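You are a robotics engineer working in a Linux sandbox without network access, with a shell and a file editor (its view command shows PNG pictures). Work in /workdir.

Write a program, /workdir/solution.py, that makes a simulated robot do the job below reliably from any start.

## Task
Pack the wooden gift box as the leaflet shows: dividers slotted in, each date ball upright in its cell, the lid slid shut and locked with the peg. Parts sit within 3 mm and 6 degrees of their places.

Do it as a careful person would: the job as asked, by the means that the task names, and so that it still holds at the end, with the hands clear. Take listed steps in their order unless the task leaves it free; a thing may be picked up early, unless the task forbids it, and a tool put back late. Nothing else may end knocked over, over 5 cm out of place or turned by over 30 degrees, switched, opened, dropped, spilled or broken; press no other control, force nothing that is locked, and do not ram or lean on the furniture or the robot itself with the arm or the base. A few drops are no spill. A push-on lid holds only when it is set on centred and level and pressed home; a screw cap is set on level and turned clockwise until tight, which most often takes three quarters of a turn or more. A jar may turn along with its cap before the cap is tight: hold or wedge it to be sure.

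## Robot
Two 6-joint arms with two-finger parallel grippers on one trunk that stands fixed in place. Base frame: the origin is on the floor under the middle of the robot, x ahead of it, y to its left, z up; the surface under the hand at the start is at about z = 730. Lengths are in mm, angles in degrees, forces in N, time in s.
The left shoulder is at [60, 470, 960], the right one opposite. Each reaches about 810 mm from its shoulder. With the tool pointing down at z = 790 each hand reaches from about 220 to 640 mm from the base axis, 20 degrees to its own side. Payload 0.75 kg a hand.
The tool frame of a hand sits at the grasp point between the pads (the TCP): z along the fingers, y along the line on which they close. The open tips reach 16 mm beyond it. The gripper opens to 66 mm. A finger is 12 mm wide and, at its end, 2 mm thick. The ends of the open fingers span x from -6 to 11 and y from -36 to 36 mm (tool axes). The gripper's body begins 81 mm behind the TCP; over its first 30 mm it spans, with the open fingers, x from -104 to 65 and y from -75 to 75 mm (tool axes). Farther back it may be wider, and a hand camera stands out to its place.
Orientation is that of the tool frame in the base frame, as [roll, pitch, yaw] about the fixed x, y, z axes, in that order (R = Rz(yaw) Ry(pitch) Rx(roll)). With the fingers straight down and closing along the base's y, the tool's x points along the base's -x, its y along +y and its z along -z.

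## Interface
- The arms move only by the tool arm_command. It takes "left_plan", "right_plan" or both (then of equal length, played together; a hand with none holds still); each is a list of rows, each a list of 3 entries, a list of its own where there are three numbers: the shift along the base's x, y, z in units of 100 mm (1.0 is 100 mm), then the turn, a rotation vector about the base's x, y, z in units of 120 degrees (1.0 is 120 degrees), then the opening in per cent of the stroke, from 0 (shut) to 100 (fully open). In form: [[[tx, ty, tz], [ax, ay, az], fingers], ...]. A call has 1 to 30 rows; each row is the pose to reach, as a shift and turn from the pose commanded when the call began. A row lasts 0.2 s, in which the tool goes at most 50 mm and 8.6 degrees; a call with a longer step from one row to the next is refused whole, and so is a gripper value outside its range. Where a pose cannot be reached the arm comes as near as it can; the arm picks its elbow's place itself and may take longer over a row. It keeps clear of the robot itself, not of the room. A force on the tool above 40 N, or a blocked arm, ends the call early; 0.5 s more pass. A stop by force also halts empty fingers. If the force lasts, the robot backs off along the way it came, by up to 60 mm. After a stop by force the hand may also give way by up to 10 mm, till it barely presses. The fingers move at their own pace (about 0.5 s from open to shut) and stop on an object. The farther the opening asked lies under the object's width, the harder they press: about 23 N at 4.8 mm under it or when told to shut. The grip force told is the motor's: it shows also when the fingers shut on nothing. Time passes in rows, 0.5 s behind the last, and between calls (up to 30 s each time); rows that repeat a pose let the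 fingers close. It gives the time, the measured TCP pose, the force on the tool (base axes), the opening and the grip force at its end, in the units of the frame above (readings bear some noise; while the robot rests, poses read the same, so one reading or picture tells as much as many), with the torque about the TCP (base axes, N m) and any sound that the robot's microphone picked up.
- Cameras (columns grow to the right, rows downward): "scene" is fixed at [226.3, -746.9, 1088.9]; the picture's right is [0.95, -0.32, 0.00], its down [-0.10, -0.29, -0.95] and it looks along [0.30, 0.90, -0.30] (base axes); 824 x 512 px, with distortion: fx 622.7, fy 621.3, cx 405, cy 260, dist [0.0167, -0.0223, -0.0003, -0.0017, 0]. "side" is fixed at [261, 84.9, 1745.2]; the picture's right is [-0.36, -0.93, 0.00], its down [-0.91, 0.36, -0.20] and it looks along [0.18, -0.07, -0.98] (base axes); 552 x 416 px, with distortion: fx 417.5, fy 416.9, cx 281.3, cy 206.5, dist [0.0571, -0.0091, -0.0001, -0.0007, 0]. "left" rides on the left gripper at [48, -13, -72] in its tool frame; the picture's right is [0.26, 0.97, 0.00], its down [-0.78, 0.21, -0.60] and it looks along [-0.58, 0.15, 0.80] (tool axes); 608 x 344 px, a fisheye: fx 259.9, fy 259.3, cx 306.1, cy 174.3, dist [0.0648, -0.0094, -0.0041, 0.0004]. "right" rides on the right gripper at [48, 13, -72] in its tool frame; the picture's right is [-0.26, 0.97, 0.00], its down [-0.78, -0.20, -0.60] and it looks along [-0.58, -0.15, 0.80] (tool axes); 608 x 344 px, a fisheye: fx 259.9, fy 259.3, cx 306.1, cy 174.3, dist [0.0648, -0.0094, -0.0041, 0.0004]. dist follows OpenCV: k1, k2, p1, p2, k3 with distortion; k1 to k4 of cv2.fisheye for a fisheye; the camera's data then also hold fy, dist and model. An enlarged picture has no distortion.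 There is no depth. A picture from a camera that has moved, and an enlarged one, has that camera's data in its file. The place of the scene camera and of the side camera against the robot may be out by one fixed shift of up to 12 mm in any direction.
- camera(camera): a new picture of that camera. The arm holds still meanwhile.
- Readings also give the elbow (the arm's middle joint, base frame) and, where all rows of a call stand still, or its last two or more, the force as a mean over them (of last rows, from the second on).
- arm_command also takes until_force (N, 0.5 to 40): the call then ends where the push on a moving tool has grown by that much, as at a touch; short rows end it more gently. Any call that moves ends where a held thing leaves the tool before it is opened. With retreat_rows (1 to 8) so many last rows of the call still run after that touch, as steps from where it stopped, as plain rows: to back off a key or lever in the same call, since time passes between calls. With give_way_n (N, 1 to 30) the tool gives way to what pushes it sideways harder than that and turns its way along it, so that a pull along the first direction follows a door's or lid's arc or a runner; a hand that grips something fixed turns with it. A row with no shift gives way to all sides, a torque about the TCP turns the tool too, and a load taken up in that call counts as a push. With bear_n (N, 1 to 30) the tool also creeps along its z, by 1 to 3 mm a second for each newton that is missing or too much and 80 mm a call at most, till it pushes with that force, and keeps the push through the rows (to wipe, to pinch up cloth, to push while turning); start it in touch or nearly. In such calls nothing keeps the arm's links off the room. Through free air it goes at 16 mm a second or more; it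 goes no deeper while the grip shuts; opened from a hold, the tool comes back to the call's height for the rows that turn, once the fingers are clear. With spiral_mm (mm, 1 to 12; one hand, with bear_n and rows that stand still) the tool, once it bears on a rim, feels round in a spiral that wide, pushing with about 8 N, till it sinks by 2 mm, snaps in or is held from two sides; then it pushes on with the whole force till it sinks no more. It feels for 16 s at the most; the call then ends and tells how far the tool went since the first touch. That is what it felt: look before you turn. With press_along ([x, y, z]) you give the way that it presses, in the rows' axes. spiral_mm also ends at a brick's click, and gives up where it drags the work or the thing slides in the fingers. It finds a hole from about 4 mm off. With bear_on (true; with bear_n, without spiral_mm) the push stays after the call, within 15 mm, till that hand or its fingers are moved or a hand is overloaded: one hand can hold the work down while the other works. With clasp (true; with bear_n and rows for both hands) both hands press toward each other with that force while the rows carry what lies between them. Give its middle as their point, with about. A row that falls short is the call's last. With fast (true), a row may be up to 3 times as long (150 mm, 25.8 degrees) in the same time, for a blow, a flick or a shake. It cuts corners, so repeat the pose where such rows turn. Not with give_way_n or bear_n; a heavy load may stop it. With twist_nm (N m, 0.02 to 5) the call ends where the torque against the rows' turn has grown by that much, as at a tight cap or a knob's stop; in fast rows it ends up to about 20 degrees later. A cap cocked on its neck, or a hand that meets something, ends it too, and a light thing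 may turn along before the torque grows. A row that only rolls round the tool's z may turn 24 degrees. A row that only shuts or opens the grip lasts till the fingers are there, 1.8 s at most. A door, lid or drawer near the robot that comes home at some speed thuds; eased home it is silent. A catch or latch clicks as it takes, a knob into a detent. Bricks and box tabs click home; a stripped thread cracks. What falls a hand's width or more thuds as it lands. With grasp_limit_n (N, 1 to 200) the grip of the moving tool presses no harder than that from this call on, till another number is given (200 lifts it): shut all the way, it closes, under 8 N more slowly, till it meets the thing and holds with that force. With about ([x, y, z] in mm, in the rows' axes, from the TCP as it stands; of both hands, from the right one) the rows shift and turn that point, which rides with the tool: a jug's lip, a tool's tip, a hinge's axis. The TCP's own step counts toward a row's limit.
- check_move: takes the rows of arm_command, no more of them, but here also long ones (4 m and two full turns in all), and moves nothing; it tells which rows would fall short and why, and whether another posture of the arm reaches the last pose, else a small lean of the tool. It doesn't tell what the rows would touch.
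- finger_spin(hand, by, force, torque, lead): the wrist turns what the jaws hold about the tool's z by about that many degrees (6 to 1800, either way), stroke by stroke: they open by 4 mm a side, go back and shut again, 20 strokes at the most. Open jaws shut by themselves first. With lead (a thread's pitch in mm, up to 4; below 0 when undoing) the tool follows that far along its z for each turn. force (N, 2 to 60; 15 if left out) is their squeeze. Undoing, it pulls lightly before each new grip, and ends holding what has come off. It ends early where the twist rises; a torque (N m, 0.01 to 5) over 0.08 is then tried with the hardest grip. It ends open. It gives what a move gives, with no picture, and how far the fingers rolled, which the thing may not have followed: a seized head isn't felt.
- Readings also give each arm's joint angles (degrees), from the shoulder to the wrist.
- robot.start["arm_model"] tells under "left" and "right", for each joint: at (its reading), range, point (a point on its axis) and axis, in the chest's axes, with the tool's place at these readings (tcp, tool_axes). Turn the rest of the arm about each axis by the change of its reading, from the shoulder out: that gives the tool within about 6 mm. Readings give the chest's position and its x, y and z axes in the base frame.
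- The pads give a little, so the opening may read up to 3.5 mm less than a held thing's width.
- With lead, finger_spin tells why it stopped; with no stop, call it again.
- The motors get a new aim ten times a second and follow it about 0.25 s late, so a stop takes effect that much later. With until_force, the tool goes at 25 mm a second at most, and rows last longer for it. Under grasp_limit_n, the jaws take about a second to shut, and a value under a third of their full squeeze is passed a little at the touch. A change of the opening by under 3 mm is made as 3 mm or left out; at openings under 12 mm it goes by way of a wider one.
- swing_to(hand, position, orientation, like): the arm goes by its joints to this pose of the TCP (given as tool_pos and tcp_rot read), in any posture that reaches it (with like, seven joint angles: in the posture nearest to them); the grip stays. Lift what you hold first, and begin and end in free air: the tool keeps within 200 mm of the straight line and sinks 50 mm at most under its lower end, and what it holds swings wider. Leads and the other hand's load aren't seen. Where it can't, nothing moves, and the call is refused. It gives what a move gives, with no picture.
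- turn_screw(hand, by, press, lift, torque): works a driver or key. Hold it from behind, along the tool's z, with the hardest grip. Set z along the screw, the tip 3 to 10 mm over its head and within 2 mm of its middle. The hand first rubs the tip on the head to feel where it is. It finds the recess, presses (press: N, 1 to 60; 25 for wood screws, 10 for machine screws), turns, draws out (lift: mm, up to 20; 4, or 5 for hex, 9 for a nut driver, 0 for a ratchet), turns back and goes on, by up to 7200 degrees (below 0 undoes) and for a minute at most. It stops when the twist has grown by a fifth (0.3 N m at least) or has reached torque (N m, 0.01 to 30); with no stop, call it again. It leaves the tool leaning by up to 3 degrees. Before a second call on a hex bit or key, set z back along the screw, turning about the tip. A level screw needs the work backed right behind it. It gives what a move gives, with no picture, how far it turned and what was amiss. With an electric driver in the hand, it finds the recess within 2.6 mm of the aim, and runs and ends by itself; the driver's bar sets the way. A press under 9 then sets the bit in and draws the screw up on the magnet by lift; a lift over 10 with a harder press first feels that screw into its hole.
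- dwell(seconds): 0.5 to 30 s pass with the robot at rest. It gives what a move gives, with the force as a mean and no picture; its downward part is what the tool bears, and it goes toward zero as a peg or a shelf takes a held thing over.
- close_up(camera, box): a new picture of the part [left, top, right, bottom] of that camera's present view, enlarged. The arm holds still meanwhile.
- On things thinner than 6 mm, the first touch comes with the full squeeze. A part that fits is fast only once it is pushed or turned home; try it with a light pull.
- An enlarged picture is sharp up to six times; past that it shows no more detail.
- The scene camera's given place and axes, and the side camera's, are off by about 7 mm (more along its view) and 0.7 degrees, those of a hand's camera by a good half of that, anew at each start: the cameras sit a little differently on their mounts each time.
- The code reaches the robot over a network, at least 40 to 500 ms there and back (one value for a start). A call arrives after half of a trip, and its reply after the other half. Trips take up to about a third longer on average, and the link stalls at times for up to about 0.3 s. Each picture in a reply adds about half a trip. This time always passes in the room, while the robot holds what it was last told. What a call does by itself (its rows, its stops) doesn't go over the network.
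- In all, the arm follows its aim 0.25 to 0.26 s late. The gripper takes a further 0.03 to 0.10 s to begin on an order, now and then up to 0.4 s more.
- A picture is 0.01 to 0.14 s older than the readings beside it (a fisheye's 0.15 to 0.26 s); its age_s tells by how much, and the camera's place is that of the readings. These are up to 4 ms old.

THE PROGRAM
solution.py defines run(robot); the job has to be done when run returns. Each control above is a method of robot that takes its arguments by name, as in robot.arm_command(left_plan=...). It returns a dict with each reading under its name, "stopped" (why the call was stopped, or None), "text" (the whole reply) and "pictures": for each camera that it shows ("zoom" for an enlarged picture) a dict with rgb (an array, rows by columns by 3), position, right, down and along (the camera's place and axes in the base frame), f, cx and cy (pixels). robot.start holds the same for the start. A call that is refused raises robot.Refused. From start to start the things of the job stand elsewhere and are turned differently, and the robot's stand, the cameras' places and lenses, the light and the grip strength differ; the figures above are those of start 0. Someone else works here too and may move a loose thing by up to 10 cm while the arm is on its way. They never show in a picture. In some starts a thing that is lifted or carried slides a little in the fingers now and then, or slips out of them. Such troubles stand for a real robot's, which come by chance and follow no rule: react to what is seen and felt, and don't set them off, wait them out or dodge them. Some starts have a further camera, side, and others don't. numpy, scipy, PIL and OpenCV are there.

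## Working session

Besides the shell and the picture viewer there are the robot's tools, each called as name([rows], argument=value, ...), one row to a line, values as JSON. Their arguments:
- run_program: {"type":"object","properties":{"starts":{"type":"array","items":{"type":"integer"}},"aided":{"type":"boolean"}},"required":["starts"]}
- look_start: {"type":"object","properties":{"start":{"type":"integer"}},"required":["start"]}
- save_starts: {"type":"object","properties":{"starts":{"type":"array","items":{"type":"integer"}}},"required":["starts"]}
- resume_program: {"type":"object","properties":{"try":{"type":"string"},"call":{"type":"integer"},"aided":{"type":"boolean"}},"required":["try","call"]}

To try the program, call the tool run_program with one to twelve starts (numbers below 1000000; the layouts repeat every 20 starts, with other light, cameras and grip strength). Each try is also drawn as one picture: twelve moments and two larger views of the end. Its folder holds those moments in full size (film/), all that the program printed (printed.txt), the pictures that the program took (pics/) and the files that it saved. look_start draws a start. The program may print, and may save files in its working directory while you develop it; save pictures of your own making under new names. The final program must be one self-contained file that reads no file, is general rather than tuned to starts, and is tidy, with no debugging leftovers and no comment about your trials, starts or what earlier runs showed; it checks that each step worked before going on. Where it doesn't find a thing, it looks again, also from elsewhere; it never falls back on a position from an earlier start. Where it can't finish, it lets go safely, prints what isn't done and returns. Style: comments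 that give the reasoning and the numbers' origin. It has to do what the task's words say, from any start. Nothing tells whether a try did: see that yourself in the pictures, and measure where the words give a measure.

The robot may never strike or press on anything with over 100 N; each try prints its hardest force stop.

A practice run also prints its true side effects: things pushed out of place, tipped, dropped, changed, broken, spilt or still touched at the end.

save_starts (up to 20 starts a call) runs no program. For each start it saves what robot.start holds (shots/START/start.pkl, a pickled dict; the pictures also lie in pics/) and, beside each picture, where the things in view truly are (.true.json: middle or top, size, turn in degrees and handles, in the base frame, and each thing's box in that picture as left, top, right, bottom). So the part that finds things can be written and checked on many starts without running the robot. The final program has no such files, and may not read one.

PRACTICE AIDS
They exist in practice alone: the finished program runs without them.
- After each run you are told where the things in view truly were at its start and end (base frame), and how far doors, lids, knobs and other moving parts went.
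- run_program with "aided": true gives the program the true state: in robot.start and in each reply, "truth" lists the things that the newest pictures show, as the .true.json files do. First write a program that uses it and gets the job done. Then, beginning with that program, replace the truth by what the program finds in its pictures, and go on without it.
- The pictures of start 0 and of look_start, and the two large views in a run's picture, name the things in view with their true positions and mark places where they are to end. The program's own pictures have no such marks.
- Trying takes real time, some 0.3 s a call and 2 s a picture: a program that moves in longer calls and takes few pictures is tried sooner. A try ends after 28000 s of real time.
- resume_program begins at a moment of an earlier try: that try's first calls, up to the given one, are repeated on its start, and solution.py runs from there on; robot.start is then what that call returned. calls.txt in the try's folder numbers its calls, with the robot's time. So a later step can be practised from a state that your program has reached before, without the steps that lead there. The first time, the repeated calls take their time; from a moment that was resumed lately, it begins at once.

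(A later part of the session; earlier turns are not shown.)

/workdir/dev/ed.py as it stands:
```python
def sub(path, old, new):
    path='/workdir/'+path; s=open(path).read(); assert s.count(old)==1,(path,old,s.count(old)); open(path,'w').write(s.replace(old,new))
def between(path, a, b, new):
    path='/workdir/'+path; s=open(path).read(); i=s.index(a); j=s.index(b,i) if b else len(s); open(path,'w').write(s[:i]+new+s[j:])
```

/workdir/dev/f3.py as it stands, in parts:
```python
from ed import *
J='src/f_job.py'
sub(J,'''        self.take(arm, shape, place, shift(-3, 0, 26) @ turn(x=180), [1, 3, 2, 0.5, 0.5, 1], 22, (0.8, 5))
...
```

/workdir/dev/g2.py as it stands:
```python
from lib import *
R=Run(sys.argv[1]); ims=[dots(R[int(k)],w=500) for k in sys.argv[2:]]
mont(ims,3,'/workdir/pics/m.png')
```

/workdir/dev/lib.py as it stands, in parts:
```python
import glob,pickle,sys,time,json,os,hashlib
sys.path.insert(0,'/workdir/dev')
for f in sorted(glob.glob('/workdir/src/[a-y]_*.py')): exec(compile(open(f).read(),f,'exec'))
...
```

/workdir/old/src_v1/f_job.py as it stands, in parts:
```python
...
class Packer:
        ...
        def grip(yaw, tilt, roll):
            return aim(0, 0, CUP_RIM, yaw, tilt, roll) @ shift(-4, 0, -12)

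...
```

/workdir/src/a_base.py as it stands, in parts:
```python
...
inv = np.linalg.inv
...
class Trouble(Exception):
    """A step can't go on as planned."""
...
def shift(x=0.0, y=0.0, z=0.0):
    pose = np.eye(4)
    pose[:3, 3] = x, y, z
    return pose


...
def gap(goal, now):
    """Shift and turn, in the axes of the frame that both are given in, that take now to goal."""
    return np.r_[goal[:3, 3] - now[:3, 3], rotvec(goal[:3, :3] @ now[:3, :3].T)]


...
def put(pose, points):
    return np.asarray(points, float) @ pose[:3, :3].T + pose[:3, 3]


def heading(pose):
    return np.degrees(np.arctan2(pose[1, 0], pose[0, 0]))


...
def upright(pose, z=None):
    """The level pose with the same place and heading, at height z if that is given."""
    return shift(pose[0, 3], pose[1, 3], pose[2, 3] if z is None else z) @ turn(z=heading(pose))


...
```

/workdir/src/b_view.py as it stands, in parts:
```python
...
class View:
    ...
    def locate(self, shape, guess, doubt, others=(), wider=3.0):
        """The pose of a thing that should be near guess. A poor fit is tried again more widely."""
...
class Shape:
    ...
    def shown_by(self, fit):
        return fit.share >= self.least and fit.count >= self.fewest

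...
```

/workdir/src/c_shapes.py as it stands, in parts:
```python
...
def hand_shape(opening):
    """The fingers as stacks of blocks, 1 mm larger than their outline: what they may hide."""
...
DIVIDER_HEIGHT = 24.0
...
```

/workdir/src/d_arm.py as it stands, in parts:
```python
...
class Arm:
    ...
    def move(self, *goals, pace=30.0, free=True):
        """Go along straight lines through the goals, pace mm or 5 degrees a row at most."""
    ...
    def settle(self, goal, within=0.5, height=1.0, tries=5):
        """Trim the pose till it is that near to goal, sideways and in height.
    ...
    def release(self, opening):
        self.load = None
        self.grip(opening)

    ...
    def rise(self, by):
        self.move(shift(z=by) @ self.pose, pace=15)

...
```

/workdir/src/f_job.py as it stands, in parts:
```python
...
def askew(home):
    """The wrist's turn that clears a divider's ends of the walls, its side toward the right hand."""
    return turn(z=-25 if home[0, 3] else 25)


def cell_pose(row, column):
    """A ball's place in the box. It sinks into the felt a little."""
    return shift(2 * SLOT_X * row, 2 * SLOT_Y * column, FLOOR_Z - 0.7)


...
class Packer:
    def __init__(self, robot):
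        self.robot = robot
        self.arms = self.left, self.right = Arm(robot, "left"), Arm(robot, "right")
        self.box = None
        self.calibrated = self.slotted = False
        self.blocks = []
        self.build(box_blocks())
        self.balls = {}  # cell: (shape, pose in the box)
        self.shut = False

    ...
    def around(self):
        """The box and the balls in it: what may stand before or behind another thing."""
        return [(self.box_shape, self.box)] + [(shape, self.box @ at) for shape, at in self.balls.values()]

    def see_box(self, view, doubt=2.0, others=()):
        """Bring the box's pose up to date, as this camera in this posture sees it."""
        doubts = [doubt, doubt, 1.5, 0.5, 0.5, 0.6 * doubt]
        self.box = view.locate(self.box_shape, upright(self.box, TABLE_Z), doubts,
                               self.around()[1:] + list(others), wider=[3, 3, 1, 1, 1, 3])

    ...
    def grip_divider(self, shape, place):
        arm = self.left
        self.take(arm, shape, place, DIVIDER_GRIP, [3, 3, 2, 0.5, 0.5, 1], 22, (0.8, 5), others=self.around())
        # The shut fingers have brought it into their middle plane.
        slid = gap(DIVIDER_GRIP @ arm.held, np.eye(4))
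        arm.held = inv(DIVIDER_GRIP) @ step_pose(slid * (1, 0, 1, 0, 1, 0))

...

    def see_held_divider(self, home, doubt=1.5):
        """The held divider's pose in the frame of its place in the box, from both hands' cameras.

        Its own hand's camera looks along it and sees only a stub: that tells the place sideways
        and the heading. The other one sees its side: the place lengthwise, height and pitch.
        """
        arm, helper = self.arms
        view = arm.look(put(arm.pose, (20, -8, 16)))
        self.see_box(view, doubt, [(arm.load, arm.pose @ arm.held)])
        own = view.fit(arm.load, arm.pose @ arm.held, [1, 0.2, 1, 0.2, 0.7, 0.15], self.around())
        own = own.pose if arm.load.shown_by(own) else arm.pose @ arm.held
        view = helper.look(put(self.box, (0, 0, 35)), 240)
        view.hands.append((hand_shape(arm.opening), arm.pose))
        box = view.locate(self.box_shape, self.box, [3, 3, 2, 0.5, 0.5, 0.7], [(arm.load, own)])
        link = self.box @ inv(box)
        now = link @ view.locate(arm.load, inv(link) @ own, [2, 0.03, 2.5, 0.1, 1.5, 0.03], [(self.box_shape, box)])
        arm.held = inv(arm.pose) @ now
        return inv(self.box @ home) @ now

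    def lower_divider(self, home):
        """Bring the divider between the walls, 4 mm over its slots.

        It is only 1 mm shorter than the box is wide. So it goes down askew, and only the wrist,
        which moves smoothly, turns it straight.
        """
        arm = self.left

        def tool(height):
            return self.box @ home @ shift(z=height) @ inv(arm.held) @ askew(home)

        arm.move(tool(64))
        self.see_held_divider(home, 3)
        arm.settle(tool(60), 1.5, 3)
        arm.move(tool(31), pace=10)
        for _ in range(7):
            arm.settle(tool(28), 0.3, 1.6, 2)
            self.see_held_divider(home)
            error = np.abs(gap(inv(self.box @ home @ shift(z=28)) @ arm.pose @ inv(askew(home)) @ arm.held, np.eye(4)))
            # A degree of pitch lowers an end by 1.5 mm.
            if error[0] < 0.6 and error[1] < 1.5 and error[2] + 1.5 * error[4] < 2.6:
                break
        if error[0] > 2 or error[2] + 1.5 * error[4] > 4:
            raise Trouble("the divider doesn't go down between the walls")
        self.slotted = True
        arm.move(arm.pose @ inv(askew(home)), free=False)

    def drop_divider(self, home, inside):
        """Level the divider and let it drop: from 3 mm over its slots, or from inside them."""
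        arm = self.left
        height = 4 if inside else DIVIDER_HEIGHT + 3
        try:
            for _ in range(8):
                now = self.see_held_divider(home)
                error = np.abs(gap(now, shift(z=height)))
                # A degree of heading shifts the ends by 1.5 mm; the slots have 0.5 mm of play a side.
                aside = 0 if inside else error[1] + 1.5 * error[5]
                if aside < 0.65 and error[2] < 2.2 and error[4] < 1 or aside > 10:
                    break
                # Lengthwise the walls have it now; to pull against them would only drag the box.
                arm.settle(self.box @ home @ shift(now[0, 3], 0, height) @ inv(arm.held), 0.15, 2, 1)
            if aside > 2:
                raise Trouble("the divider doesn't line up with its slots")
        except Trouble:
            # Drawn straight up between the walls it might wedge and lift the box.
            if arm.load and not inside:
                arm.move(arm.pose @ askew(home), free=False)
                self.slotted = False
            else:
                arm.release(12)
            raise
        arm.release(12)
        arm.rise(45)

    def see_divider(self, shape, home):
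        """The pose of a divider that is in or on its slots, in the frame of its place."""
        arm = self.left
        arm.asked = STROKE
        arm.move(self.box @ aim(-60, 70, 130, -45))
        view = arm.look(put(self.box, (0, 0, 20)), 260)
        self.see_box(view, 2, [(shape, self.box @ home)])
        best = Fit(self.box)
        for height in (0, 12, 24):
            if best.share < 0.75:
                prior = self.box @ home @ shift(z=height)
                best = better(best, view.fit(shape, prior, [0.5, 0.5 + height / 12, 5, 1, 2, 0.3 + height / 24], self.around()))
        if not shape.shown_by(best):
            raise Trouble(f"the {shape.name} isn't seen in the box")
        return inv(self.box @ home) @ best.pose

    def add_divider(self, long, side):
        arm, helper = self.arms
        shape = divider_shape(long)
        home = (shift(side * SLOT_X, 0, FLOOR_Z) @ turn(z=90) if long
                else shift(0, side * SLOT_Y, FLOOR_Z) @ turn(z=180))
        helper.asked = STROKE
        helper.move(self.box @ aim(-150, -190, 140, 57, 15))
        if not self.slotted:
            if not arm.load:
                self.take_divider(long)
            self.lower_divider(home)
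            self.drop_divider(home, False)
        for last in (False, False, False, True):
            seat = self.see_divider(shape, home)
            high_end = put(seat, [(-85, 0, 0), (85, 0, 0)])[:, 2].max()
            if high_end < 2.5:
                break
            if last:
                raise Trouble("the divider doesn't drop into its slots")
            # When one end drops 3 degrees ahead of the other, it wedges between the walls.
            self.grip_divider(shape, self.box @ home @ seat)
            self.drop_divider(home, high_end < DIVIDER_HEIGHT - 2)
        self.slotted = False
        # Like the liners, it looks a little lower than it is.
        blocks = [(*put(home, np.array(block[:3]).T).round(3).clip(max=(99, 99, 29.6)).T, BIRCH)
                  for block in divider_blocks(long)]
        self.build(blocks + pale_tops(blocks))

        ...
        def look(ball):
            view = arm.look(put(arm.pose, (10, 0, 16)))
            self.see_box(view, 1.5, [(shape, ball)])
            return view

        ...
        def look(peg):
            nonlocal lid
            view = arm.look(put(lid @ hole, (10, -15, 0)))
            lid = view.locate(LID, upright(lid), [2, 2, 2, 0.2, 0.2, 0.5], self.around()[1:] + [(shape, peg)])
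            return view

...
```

```bash
cd /workdir/dev && cat > /tmp/new.py <<'E'
import sys; sys.path.insert(0,'/workdir/dev')
from ed import *
between('src/f_job.py','    def see_held_divider(','    def lower_divider(','''    def see_held_divider(self, home, low=True, slid=1):
        """The held divider's pose in the frame of its place in the box, from both hands' cameras.

        Its own hand's camera looks along it and sees only a stub: that tells the place sideways
        and the heading. The other one sees its side: the place lengthwise, height and pitch.
        """
        arm, helper = self.arms
        view = arm.look(put(arm.pose, (20, -8, 16)))
        own = arm.pose @ arm.held
        if low:
            # From this near too little of the box shows to tell its lean; that stays as last seen.
            self.box = view.locate(self.box_shape, self.box, [1.5, 1.5, 0.2, 0.02, 0.02, 1], [(arm.load, own)])
        else:
            self.see_box(view, 3, [(arm.load, own)])
        fit = view.fit(arm.load, own, [0.5, 0.2, 0.7, 0.2, 0.5, 0.15], self.around())
        own = fit.pose if arm.load.shown_by(fit) else own
        view = helper.look(put(self.box, (0, 0, 35)), 240)
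        view.hands.append((hand_shape(arm.opening), arm.pose))
        box = view.locate(self.box_shape, upright(self.box), [3, 3, 2, 0.5, 0.5, 0.7], [(arm.load, own)])
        link = self.box @ inv(box)
        doubts = [2, 0.03, 2.5 * slid, 0.1, 1.5 * slid, 0.03]
        now = link @ view.locate(arm.load, inv(link) @ own, doubts, [(self.box_shape, box)])
        arm.held = inv(arm.pose) @ now
        return inv(self.box @ home) @ now

''')
sub('src/f_job.py','self.see_held_divider(home, 3)','self.see_held_divider(home, low=False, slid=1.5)')
between('src/f_job.py','    def drop_divider(','    def see_divider(','''    def line_up_divider(self, home, aside, height):
        """Steer the divider between the walls till it is level and that far aside and up."""
        arm, inside = self.left, height < DIVIDER_HEIGHT
        for _ in range(8):
            now = self.see_held_divider(home)
            error = np.abs(gap(now, shift(0, aside, height)))
            # A degree of heading shifts the ends by 1.5 mm; the slots have 0.5 mm of play a side.
            miss = 0 if inside else error[1] + 1.5 * error[5]
            if miss < 0.65 and error[2] < 2.2 and error[4] < 1 or miss > 10:
                break
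            # Lengthwise the walls have it now; to pull against them would only drag the box.
            arm.settle(self.box @ home @ shift(now[0, 3], aside, height) @ inv(arm.held), 0.15, 2, 1)
        if miss > 2:
            raise Trouble("the divider doesn't line up with its slots")

    def drop_divider(self, home):
        """Let the divider drop from 3 mm over its slots; the fingers stay round it till it is in."""
        arm = self.left
        shape = arm.load
        try:
            # The measure may be off by as much as the slots' play, so after a miss the aim varies.
            for aside in (0, 0, 0.7, -0.7, 1.4, -1.4):
                self.line_up_divider(home, aside, DIVIDER_HEIGHT + 3)
                arm.release(12)
                arm.grip(0)
                # Fingers that shut on nothing tell that it has dropped.
                if arm.opening < 0.8:
                    return
                arm.load, arm.held = shape, arm.held @ shift(z=-6)
                if high_end(self.see_held_divider(home, slid=2)) < DIVIDER_HEIGHT - 3:
                    return
            raise Trouble("the divider doesn't drop into its slots")
        except Trouble:
            # Drawn straight up between the walls it might wedge and lift the box.
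            if arm.load:
                arm.move(self.box @ home @ shift(z=28) @ inv(arm.held), free=False)
                arm.move(arm.pose @ askew(home), free=False)
                self.slotted = False
            raise

''')
between('src/f_job.py','            self.drop_divider(home, False)','        self.slotted = False\n        # Like','''            self.drop_divider(home)
        for last in (False, False, False, True):
            if arm.opening < 12:
                arm.release(12)
                arm.rise(45)
            seat = self.see_divider(shape, home)
            if high_end(seat) < 2.5:
                break
            if last:
                raise Trouble("the divider doesn't go home")
            # When one end drops 3 degrees ahead of the other, it wedges between the walls.
            self.grip_divider(shape, self.box @ home @ seat)
            if high_end(seat) < DIVIDER_HEIGHT - 2:
                self.line_up_divider(home, 0, 4)
            else:
                self.drop_divider(home)
''')
sub('src/f_job.py','def cell_pose(','''def high_end(pose):
    """The height of the higher end of a divider's lower edge."""
    return put(pose, [(-85, 0, 0), (85, 0, 0)])[:, 2].max()


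def cell_pose(''')
E
python3 /tmp/new.py; cd ..; awk '/STEP 19/,0' runs/034_start48/log.txt | cut -c1-165 | head -50
```

```text
603 STEP 19 the peg t=857
604   move r move<search [ 370. -300.  890.] by 300.0 miss [3.8 1.2 5.6] F [5.  1.9 1.5]
605 #464 find_round<find peg 0.96 70 [-1.1 -0.1 -0.3  0.  -0.  -0. ] @ [ 365.4 -317.6  739.7]
605 #465 find_round<find peg 0.09 7 [-2.2  0.1 -0.1  0.  -0.  -0. ] @ [421.3 -99.9 739.9]
606   move r move<take [ 364.5 -319.5  832.1] by 67.4 miss [2.7 0.4 1.5] F [ 2.1  0.7 -1.7]
607 #466 take<take_peg peg 0.79 79 [-0.   0.8 -0.5  0.2  0.1  0. ] @ [ 365.3 -316.8  739.1]
608   move r move<take [ 364.5 -318.9  786.6] by 47.1 miss [1.8 0.3 0.2] F [ 2.6 -0.3 -1.2]
609   move r settle<take [ 364.6 -318.9  786.3] by 1.9 miss [-0.1  0.3  0.5] F [ 0.5 -0.5 -1.5]
610 #467 take<take_peg peg 0.88 98 [ 0.5  0.6  0.7 -0.  -0.1  0. ] @ [ 365.8 -316.2  739.8]
611 grip right 0 -> 12.8 25.8
612   move r move<rise [ 365.  -319.1  856.6] by 70.0 miss [ 0.9 -0.1  1.4] F [ 4.4  2.2 -2.2]
613 #468 take_peg<lock peg 1.00 73 [ 0.   0.2  0.3  2.1 -0.4  0. ] @ [ 366.9 -316.1  811.5]
614   move r move<carry [320.6 123.7 876.4] by 445.6 miss [-1.2 -1.3 -4.4] F [2.4 4.9 0.7]
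615   move r move<settle [320.6 123.7 866.4] by 5.8 miss [-1.1 -1.2 -3.3] F [ -6.9 -16.   -0.8]
616   move r settle<lock [320.7 123.8 864. ] by 1.9 miss [ 0.3  0.5 -0.1] F [-3.3 -8.6 -1.4]
617   move r move<carry [320.6 123.7 854.4] by 9.5 miss [-0.4  0.1 -1.2] F [ 0.3  3.  -1.2]
618 #469 look<lock lid 0.84 285 [-0.9  0.4  0.4 -0.2 -0.  -0.2] @ [374.3  27.8 730.2]
618 #470 lock<<module> peg's_hole 0.57 40 [ 0.1  0.7  0.   0.  -0.   0. ] @ [320.7 126.4 790. ]
618 #471 lock<<module> peg's_hole 0.57 40 [ 0.1  0.7  0.   0.  -0.   0. ] @ [320.7 126.4 790. ]
619   move r move<carry [320.1 125.4 843.6] by 9.8 miss [ 1.4 -1.3 -1.9] F [1.7 3.4 0.9]
620 #472 look<measure lid 0.91 301 [-0.1  0.3 -0.4 -0.1 -0.   0.1] @ [374.3  28.1 729.9]
620 #473 measure<lock peg 0.69 50 [ 0.2  0.1 -0.3 -0.2 -0.1 -0. ] @ [322.4 125.  794.7]
620 #474 measure<lock peg 0.71 51 [ 0.6  0.6 -1.1 -0.7  0.3 -0. ] @ [322.9 125.5 793.9]
621   move r settle<lock [319.5 125.6 842. ] by 2.5 miss [ 1.4 -1.2 -0.1] F [ -6.6 -14.5  -0.4]
622 #475 look<measure lid 0.88 292 [ 0.1 -0.1  0.  -0.1 -0.   0. ] @ [374.3  28.  729.9]
622 #476 measure<lock peg 0.68 48 [ 0.2  0.  -0.2 -0.2 -0.2 -0. ] @ [321.9 125.3 795. ]
622 #477 measure<lock peg 0.68 49 [ 0.4  0.3 -0.6 -0.5 -0.1 -0. ] @ [322.1 125.6 794.6]
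623   move r settle<lock [319.5 125.7 842.1] by 1.9 miss [1.5 0.7 3.6] F [ -4.5 -13.    2.2]
624 #478 look<measure lid 0.86 281 [ 0.  -0.2  0.1 -0.2 -0.1 -0.1] @ [374.3  27.8 730. ]
624 #479 measure<lock peg 0.64 45 [ 0.1  0.  -0.2  0.   0.  -0. ] @ [321.9 127.5 798.9]
624 #480 measure<lock peg 0.67 48 [ 0.3  0.3 -0.6 -0.2  0.1 -0. ] @ [322.2 127.8 798.5]
625   move r settle<lock [319.7 125.3 845.1] by 1.8 miss [0.5 1.2 1.8] F [-1.5 -5.7  0.9]
626 #481 look<measure lid 0.81 272 [-0.2  0.6  0.2 -0.1 -0.1 -0.2] @ [374.2  28.4 730.2]
626 #482 measure<lock peg 0.67 47 [ 0.2 -0.1 -0.2 -0.2 -0.2  0. ] @ [321.  127.5 800.1]
626 #483 measure<lock peg 0.69 49 [ 0.5  0.2 -0.6 -0.5  0.  -0. ] @ [321.3 127.8 799.6]
627   move r move<settle [320.  126.3 842.7] by 4.2 miss [0.4 0.4 0.6] F [-0.9 -4.1  0.2]
628 #484 look<measure lid 0.87 286 [ 0.1 -0.5 -0.4 -0.1 -0.   0.2] @ [374.3  27.9 729.8]
628 #485 measure<lock peg 0.66 46 [ 0.2 -0.1 -0.1 -0.2 -0.2 -0. ] @ [321.3 127.7 796.5]
628 #486 measure<lock peg 0.70 50 [ 0.4  0.1 -0.5 -0.4 -0.1 -0. ] @ [321.5 127.9 796.2]
629   move r settle<lock [319.8 125.5 842.6] by 1.5 miss [0.9 0.6 1.6] F [-1.6 -1.   1.1]
630 #487 look<measure lid 0.87 289 [ 0.5  0.4  0.1 -0.  -0.1  0.1] @ [374.8  28.3 729.9]
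630 #488 measure<lock peg 0.70 50 [ 0.2 -0.1 -0.2 -0.3 -0.2 -0. ] @ [321.6 127.  797.4]
630 #489 measure<lock peg 0.70 51 [ 0.4  0.1 -0.5 -0.5 -0.2 -0. ] @ [321.8 127.1 797.1]
631   move r settle<lock [320.  125.9 843.9] by 0.8 miss [0.4 0.7 0.4] F [ -7.7 -17.8  -0.7]
632   move r move<lock [320.4 126.5 828.8] by 15.6 miss [0.5 1.5 0.7] F [4.6 8.8 0.8]
633 #490 look<measure lid 0.91 300 [-0.9  1.   0.2 -0.1  0.  -0.3] @ [373.9  29.3 730.1]
633 #491 measure<lock peg 0.63 32 [ 0.3 -0.1 -0.1 -0.2 -0.4 -0. ] @ [322.  128.9 782.9]
633 #492 measure<lock peg 0.67 34 [ 0.5  0.  -0.1 -0.1 -1.  -0. ] @ [322.2 129.1 782.9]
634   move r move<lock [320.8 126.  829.5] by 2.0 miss [ 0.3  2.2 -1.5] F [ 5.  12.7  0.1]
635 grip right 24 -> 23.8 0.0
```

```bash
cd /workdir && awk '/STEP 19/,0' runs/034_start48/log.txt | cut -c1-165 | sed -n 51,57p; grep RESULT runs/034_start48/log.txt | tail -1 | tr '|' '\n' | grep "lid\|peg"; grep -h "shut_lid.* lid " runs/034_start48/log.txt | tail -2; cd dev; python3 g2.py 034_start48 471 489 494
```

```text
636   move r move<rise [321.  128.  857.9] by 30.0 miss [ 0.9 -0.6 -7.4] F [ 4.   8.  -2.3]
637 #493 look<lock lid 0.91 299 [ 0.  -0.4  0.4 -0.1  0.   0.1] @ [373.9  28.8 730.5]
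637 #494 lock<<module> peg 0.27 19 [ 0.1 -0.1  1.9  0.1  0.1 -0. ] @ [320.9 128.  765.9]
637 #495 lock<<module> peg 0.61 43 [ 0.8  0.6  8.8 -1.   0.7 -0. ] @ [321.6 128.7 772.8]
638   move r move<rise [322.  127.4 890.6] by 40.0 miss [-1.1  0.6 -5.4] F [-1.9 -4.  -3.3]
638 PRINT Trouble with the peg: the peg isn't home.
639 TRUTHS [('wooden gift box', [376.0, 31.0, 757.0], -90.0, 0), ('long divider', [350.0, 28.0, 748.0], -90.0, 0), ('short divider', [377.0, -1.0, 748.0], 1.0, 0), (
 lid 0.0,1.0,0 
 peg 0.3,1.5,10 T5 
592 #461 see_lid<shut_lid lid 0.88 488 [ 0.4 -1.  -0.7 -1.  -0.1  0. ] @ [374.3 163.2 728.6]
603 #463 see_lid<shut_lid lid 0.94 452 [ 0.1  0.1 -0.2  0.1 -0.1  0.1] @ [375.4  27.5 729.6]
```

View /workdir/pics/m.png

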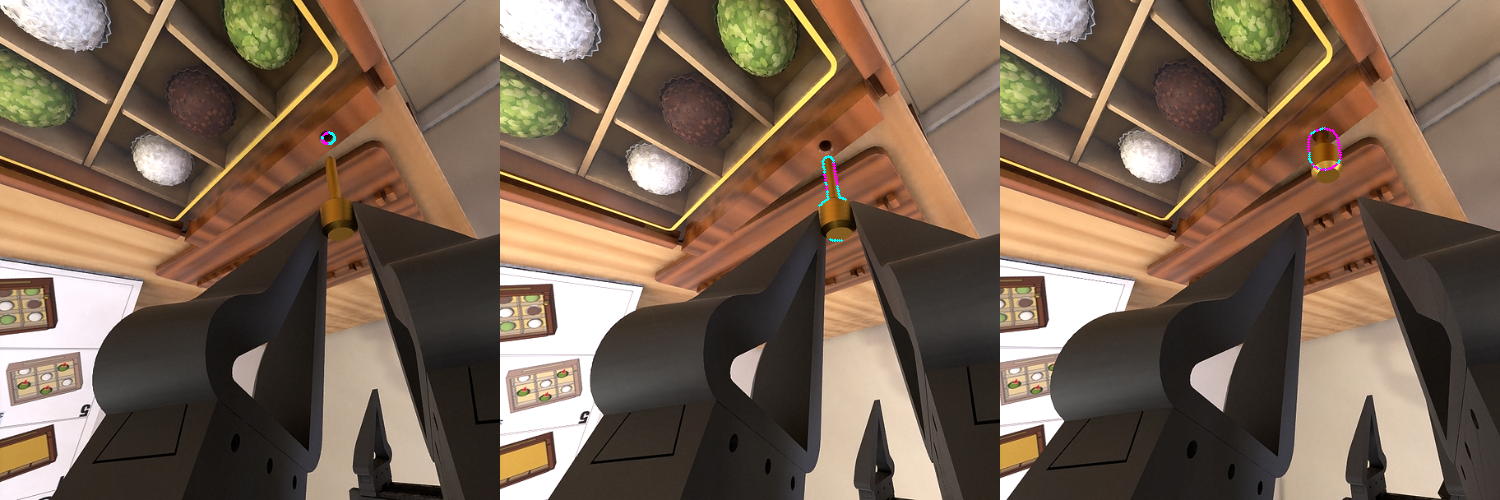

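```bash
cd /workdir && n=$(grep -n "PRINT Trouble" runs/034_start50/log.txt | head -1 | cut -d: -f1); sed -n "$((n-6)),$((n+62))p" runs/034_start50/log.txt | cut -c1-160 | grep -v "move\| box "; grep TRUTHS runs/034_start50/log.txt | head -1 | grep -o "('pist[^)]*)"
```

```text
351 #283 take<take_ball pistachio_ball 0.70 56 [ 0.6  0.5 -0.8 -0.  -0.  -0. ] @ [ 526.7 -135.6  740.8]
352 grip right 0 -> 32.6 2.6
354 #284 take_ball<add_ball pistachio_ball 0.78 42 [ 0.3 -0.7 -0.4  0.   0.  -0. ] @ [ 527.1 -136.8  798.8]
355 STOP arm_command stopped in row 9 (right hand): the held thing left the tool; the commanded pose is now the measured one
355 PRINT Trouble with a pistachio ball: the right arm was stopped: the pistachio ball has slipped out.
356 TRUTHS [('wooden gift box', [370.0, 33.0, 757.0], -89.0, 0), ('long divider', [397.0, 31.0, 748.0], -89.0, 0), ('short divider', [371.0, 1.0, 748.0], 1.0, 0
357 grip left 66.0 -> 65.9 0.1
358 grip right 8.0 -> 8.1 0.0
364 grip left 66.0 -> 65.9 0.0
365 grip right 16.1 -> 15.9 0.1
371 #286 find_round<find pistachio_ball 0.66 68 [ 2.2  8.7  0.7 -0.   0.  -0. ] @ [546.2  -0.8 740.7]
373 #287 take<take_ball pistachio_ball 0.55 36 [ 9.   4.5 -7.1  0.   0.  -0. ] @ [549.5   8.7 733.6]
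373 #288 take<take_ball pistachio_ball 0.56 37 [ 9.2  4.5 -7.3  0.   0.  -0. ] @ [549.6   8.8 733.4]
377 #289 take<take_ball pistachio_ball 0.42 34 [ 1.3  0.1 -1.6  0.  -0.   0. ] @ [550.3   9.7 732. ]
377 #290 take<take_ball pistachio_ball 0.43 35 [ 1.5  0.1 -1.7  0.  -0.  -0. ] @ [550.5   9.8 731.9]
378 grip right 0 -> 31.8 3.5
380 #291 take_ball<add_ball pistachio_ball 0.39 21 [ 1.8 -0.4 -0.7 -0.  -0.   0. ] @ [552.8  12.2 787.2]
380 #292 take_ball<add_ball pistachio_ball 0.47 28 [ 9.4 -0.8 -3.5  0.   0.  -0. ] @ [558.6  17.1 784.4]
383 #294 add_ball<<module> pistachio_ball 0.46 25 [ 0.4 -0.  -0.2  0.  -0.   0. ] @ [428.4  33.7 776. ]
383 #295 add_ball<<module> pistachio_ball 0.46 26 [ 6.3 -0.7 -2.3  0.   0.  -0. ] @ [434.3  33.2 773.9]
390 #297 set_ball_down<add_ball pistachio_ball 0.81 21 [ 0.1  0.   0.1  0.   0.  -0. ] @ [428.6  32.1 737.8]
391 grip right 39 -> 38.9 0.1
392 #299 set_ball_down<add_ball pistachio_ball 0.39 15 [ 4.1 -2.2  0.1  0.   0.  -0. ] @ [432.1  30.  735.9]
393 grip right 0 -> 31.4 4.3
394 #301 set_ball_down<add_ball pistachio_ball 0.57 17 [ 0.1  1.8  0.3 -0.   0.  -0. ] @ [432.2  31.8 736.3]
396 #303 set_ball_down<add_ball pistachio_ball 0.69 18 [ 0.7  1.7  0.2 -0.   0.  -0. ] @ [427.2  31.4 736.8]
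398 #305 set_ball_down<add_ball pistachio_ball 0.53 17 [ 0.2  1.9  0.3 -0.   0.  -0. ] @ [427.8  33.5 739.6]
400 grip right 39 -> 39.6 0.1
401 #307 set_ball_down<add_ball pistachio_ball 0.48 21 [ 1.3 -1.2  0.  -0.   0.   0. ] @ [429.2  31.  735.8]
402 grip right 0 -> 29.2 3.9
403 #309 set_ball_down<add_ball pistachio_ball 0.67 22 [ 0.3  2.8  0.1 -0.   0.   0. ] @ [429.4  33.7 735.9]
405 #311 set_ball_down<add_ball pistachio_ball 0.71 22 [ 0.5  2.8  0.  -0.   0.   0. ] @ [428.8  32.6 736.6]
407 #313 set_ball_down<add_ball pistachio_ball 0.62 21 [ 0.3  2.8  0.  -0.   0.   0. ] @ [428.8  33.1 738.1]
('pistachio date ball', [548.0, 9.0, 747.0], -168.0, 71)
('pistachio date ball', [372.0, -29.0, 752.0], -31.0, 0)
('pistachio date ball', [317.0, 89.0, 752.0], -93.0, 0)
```

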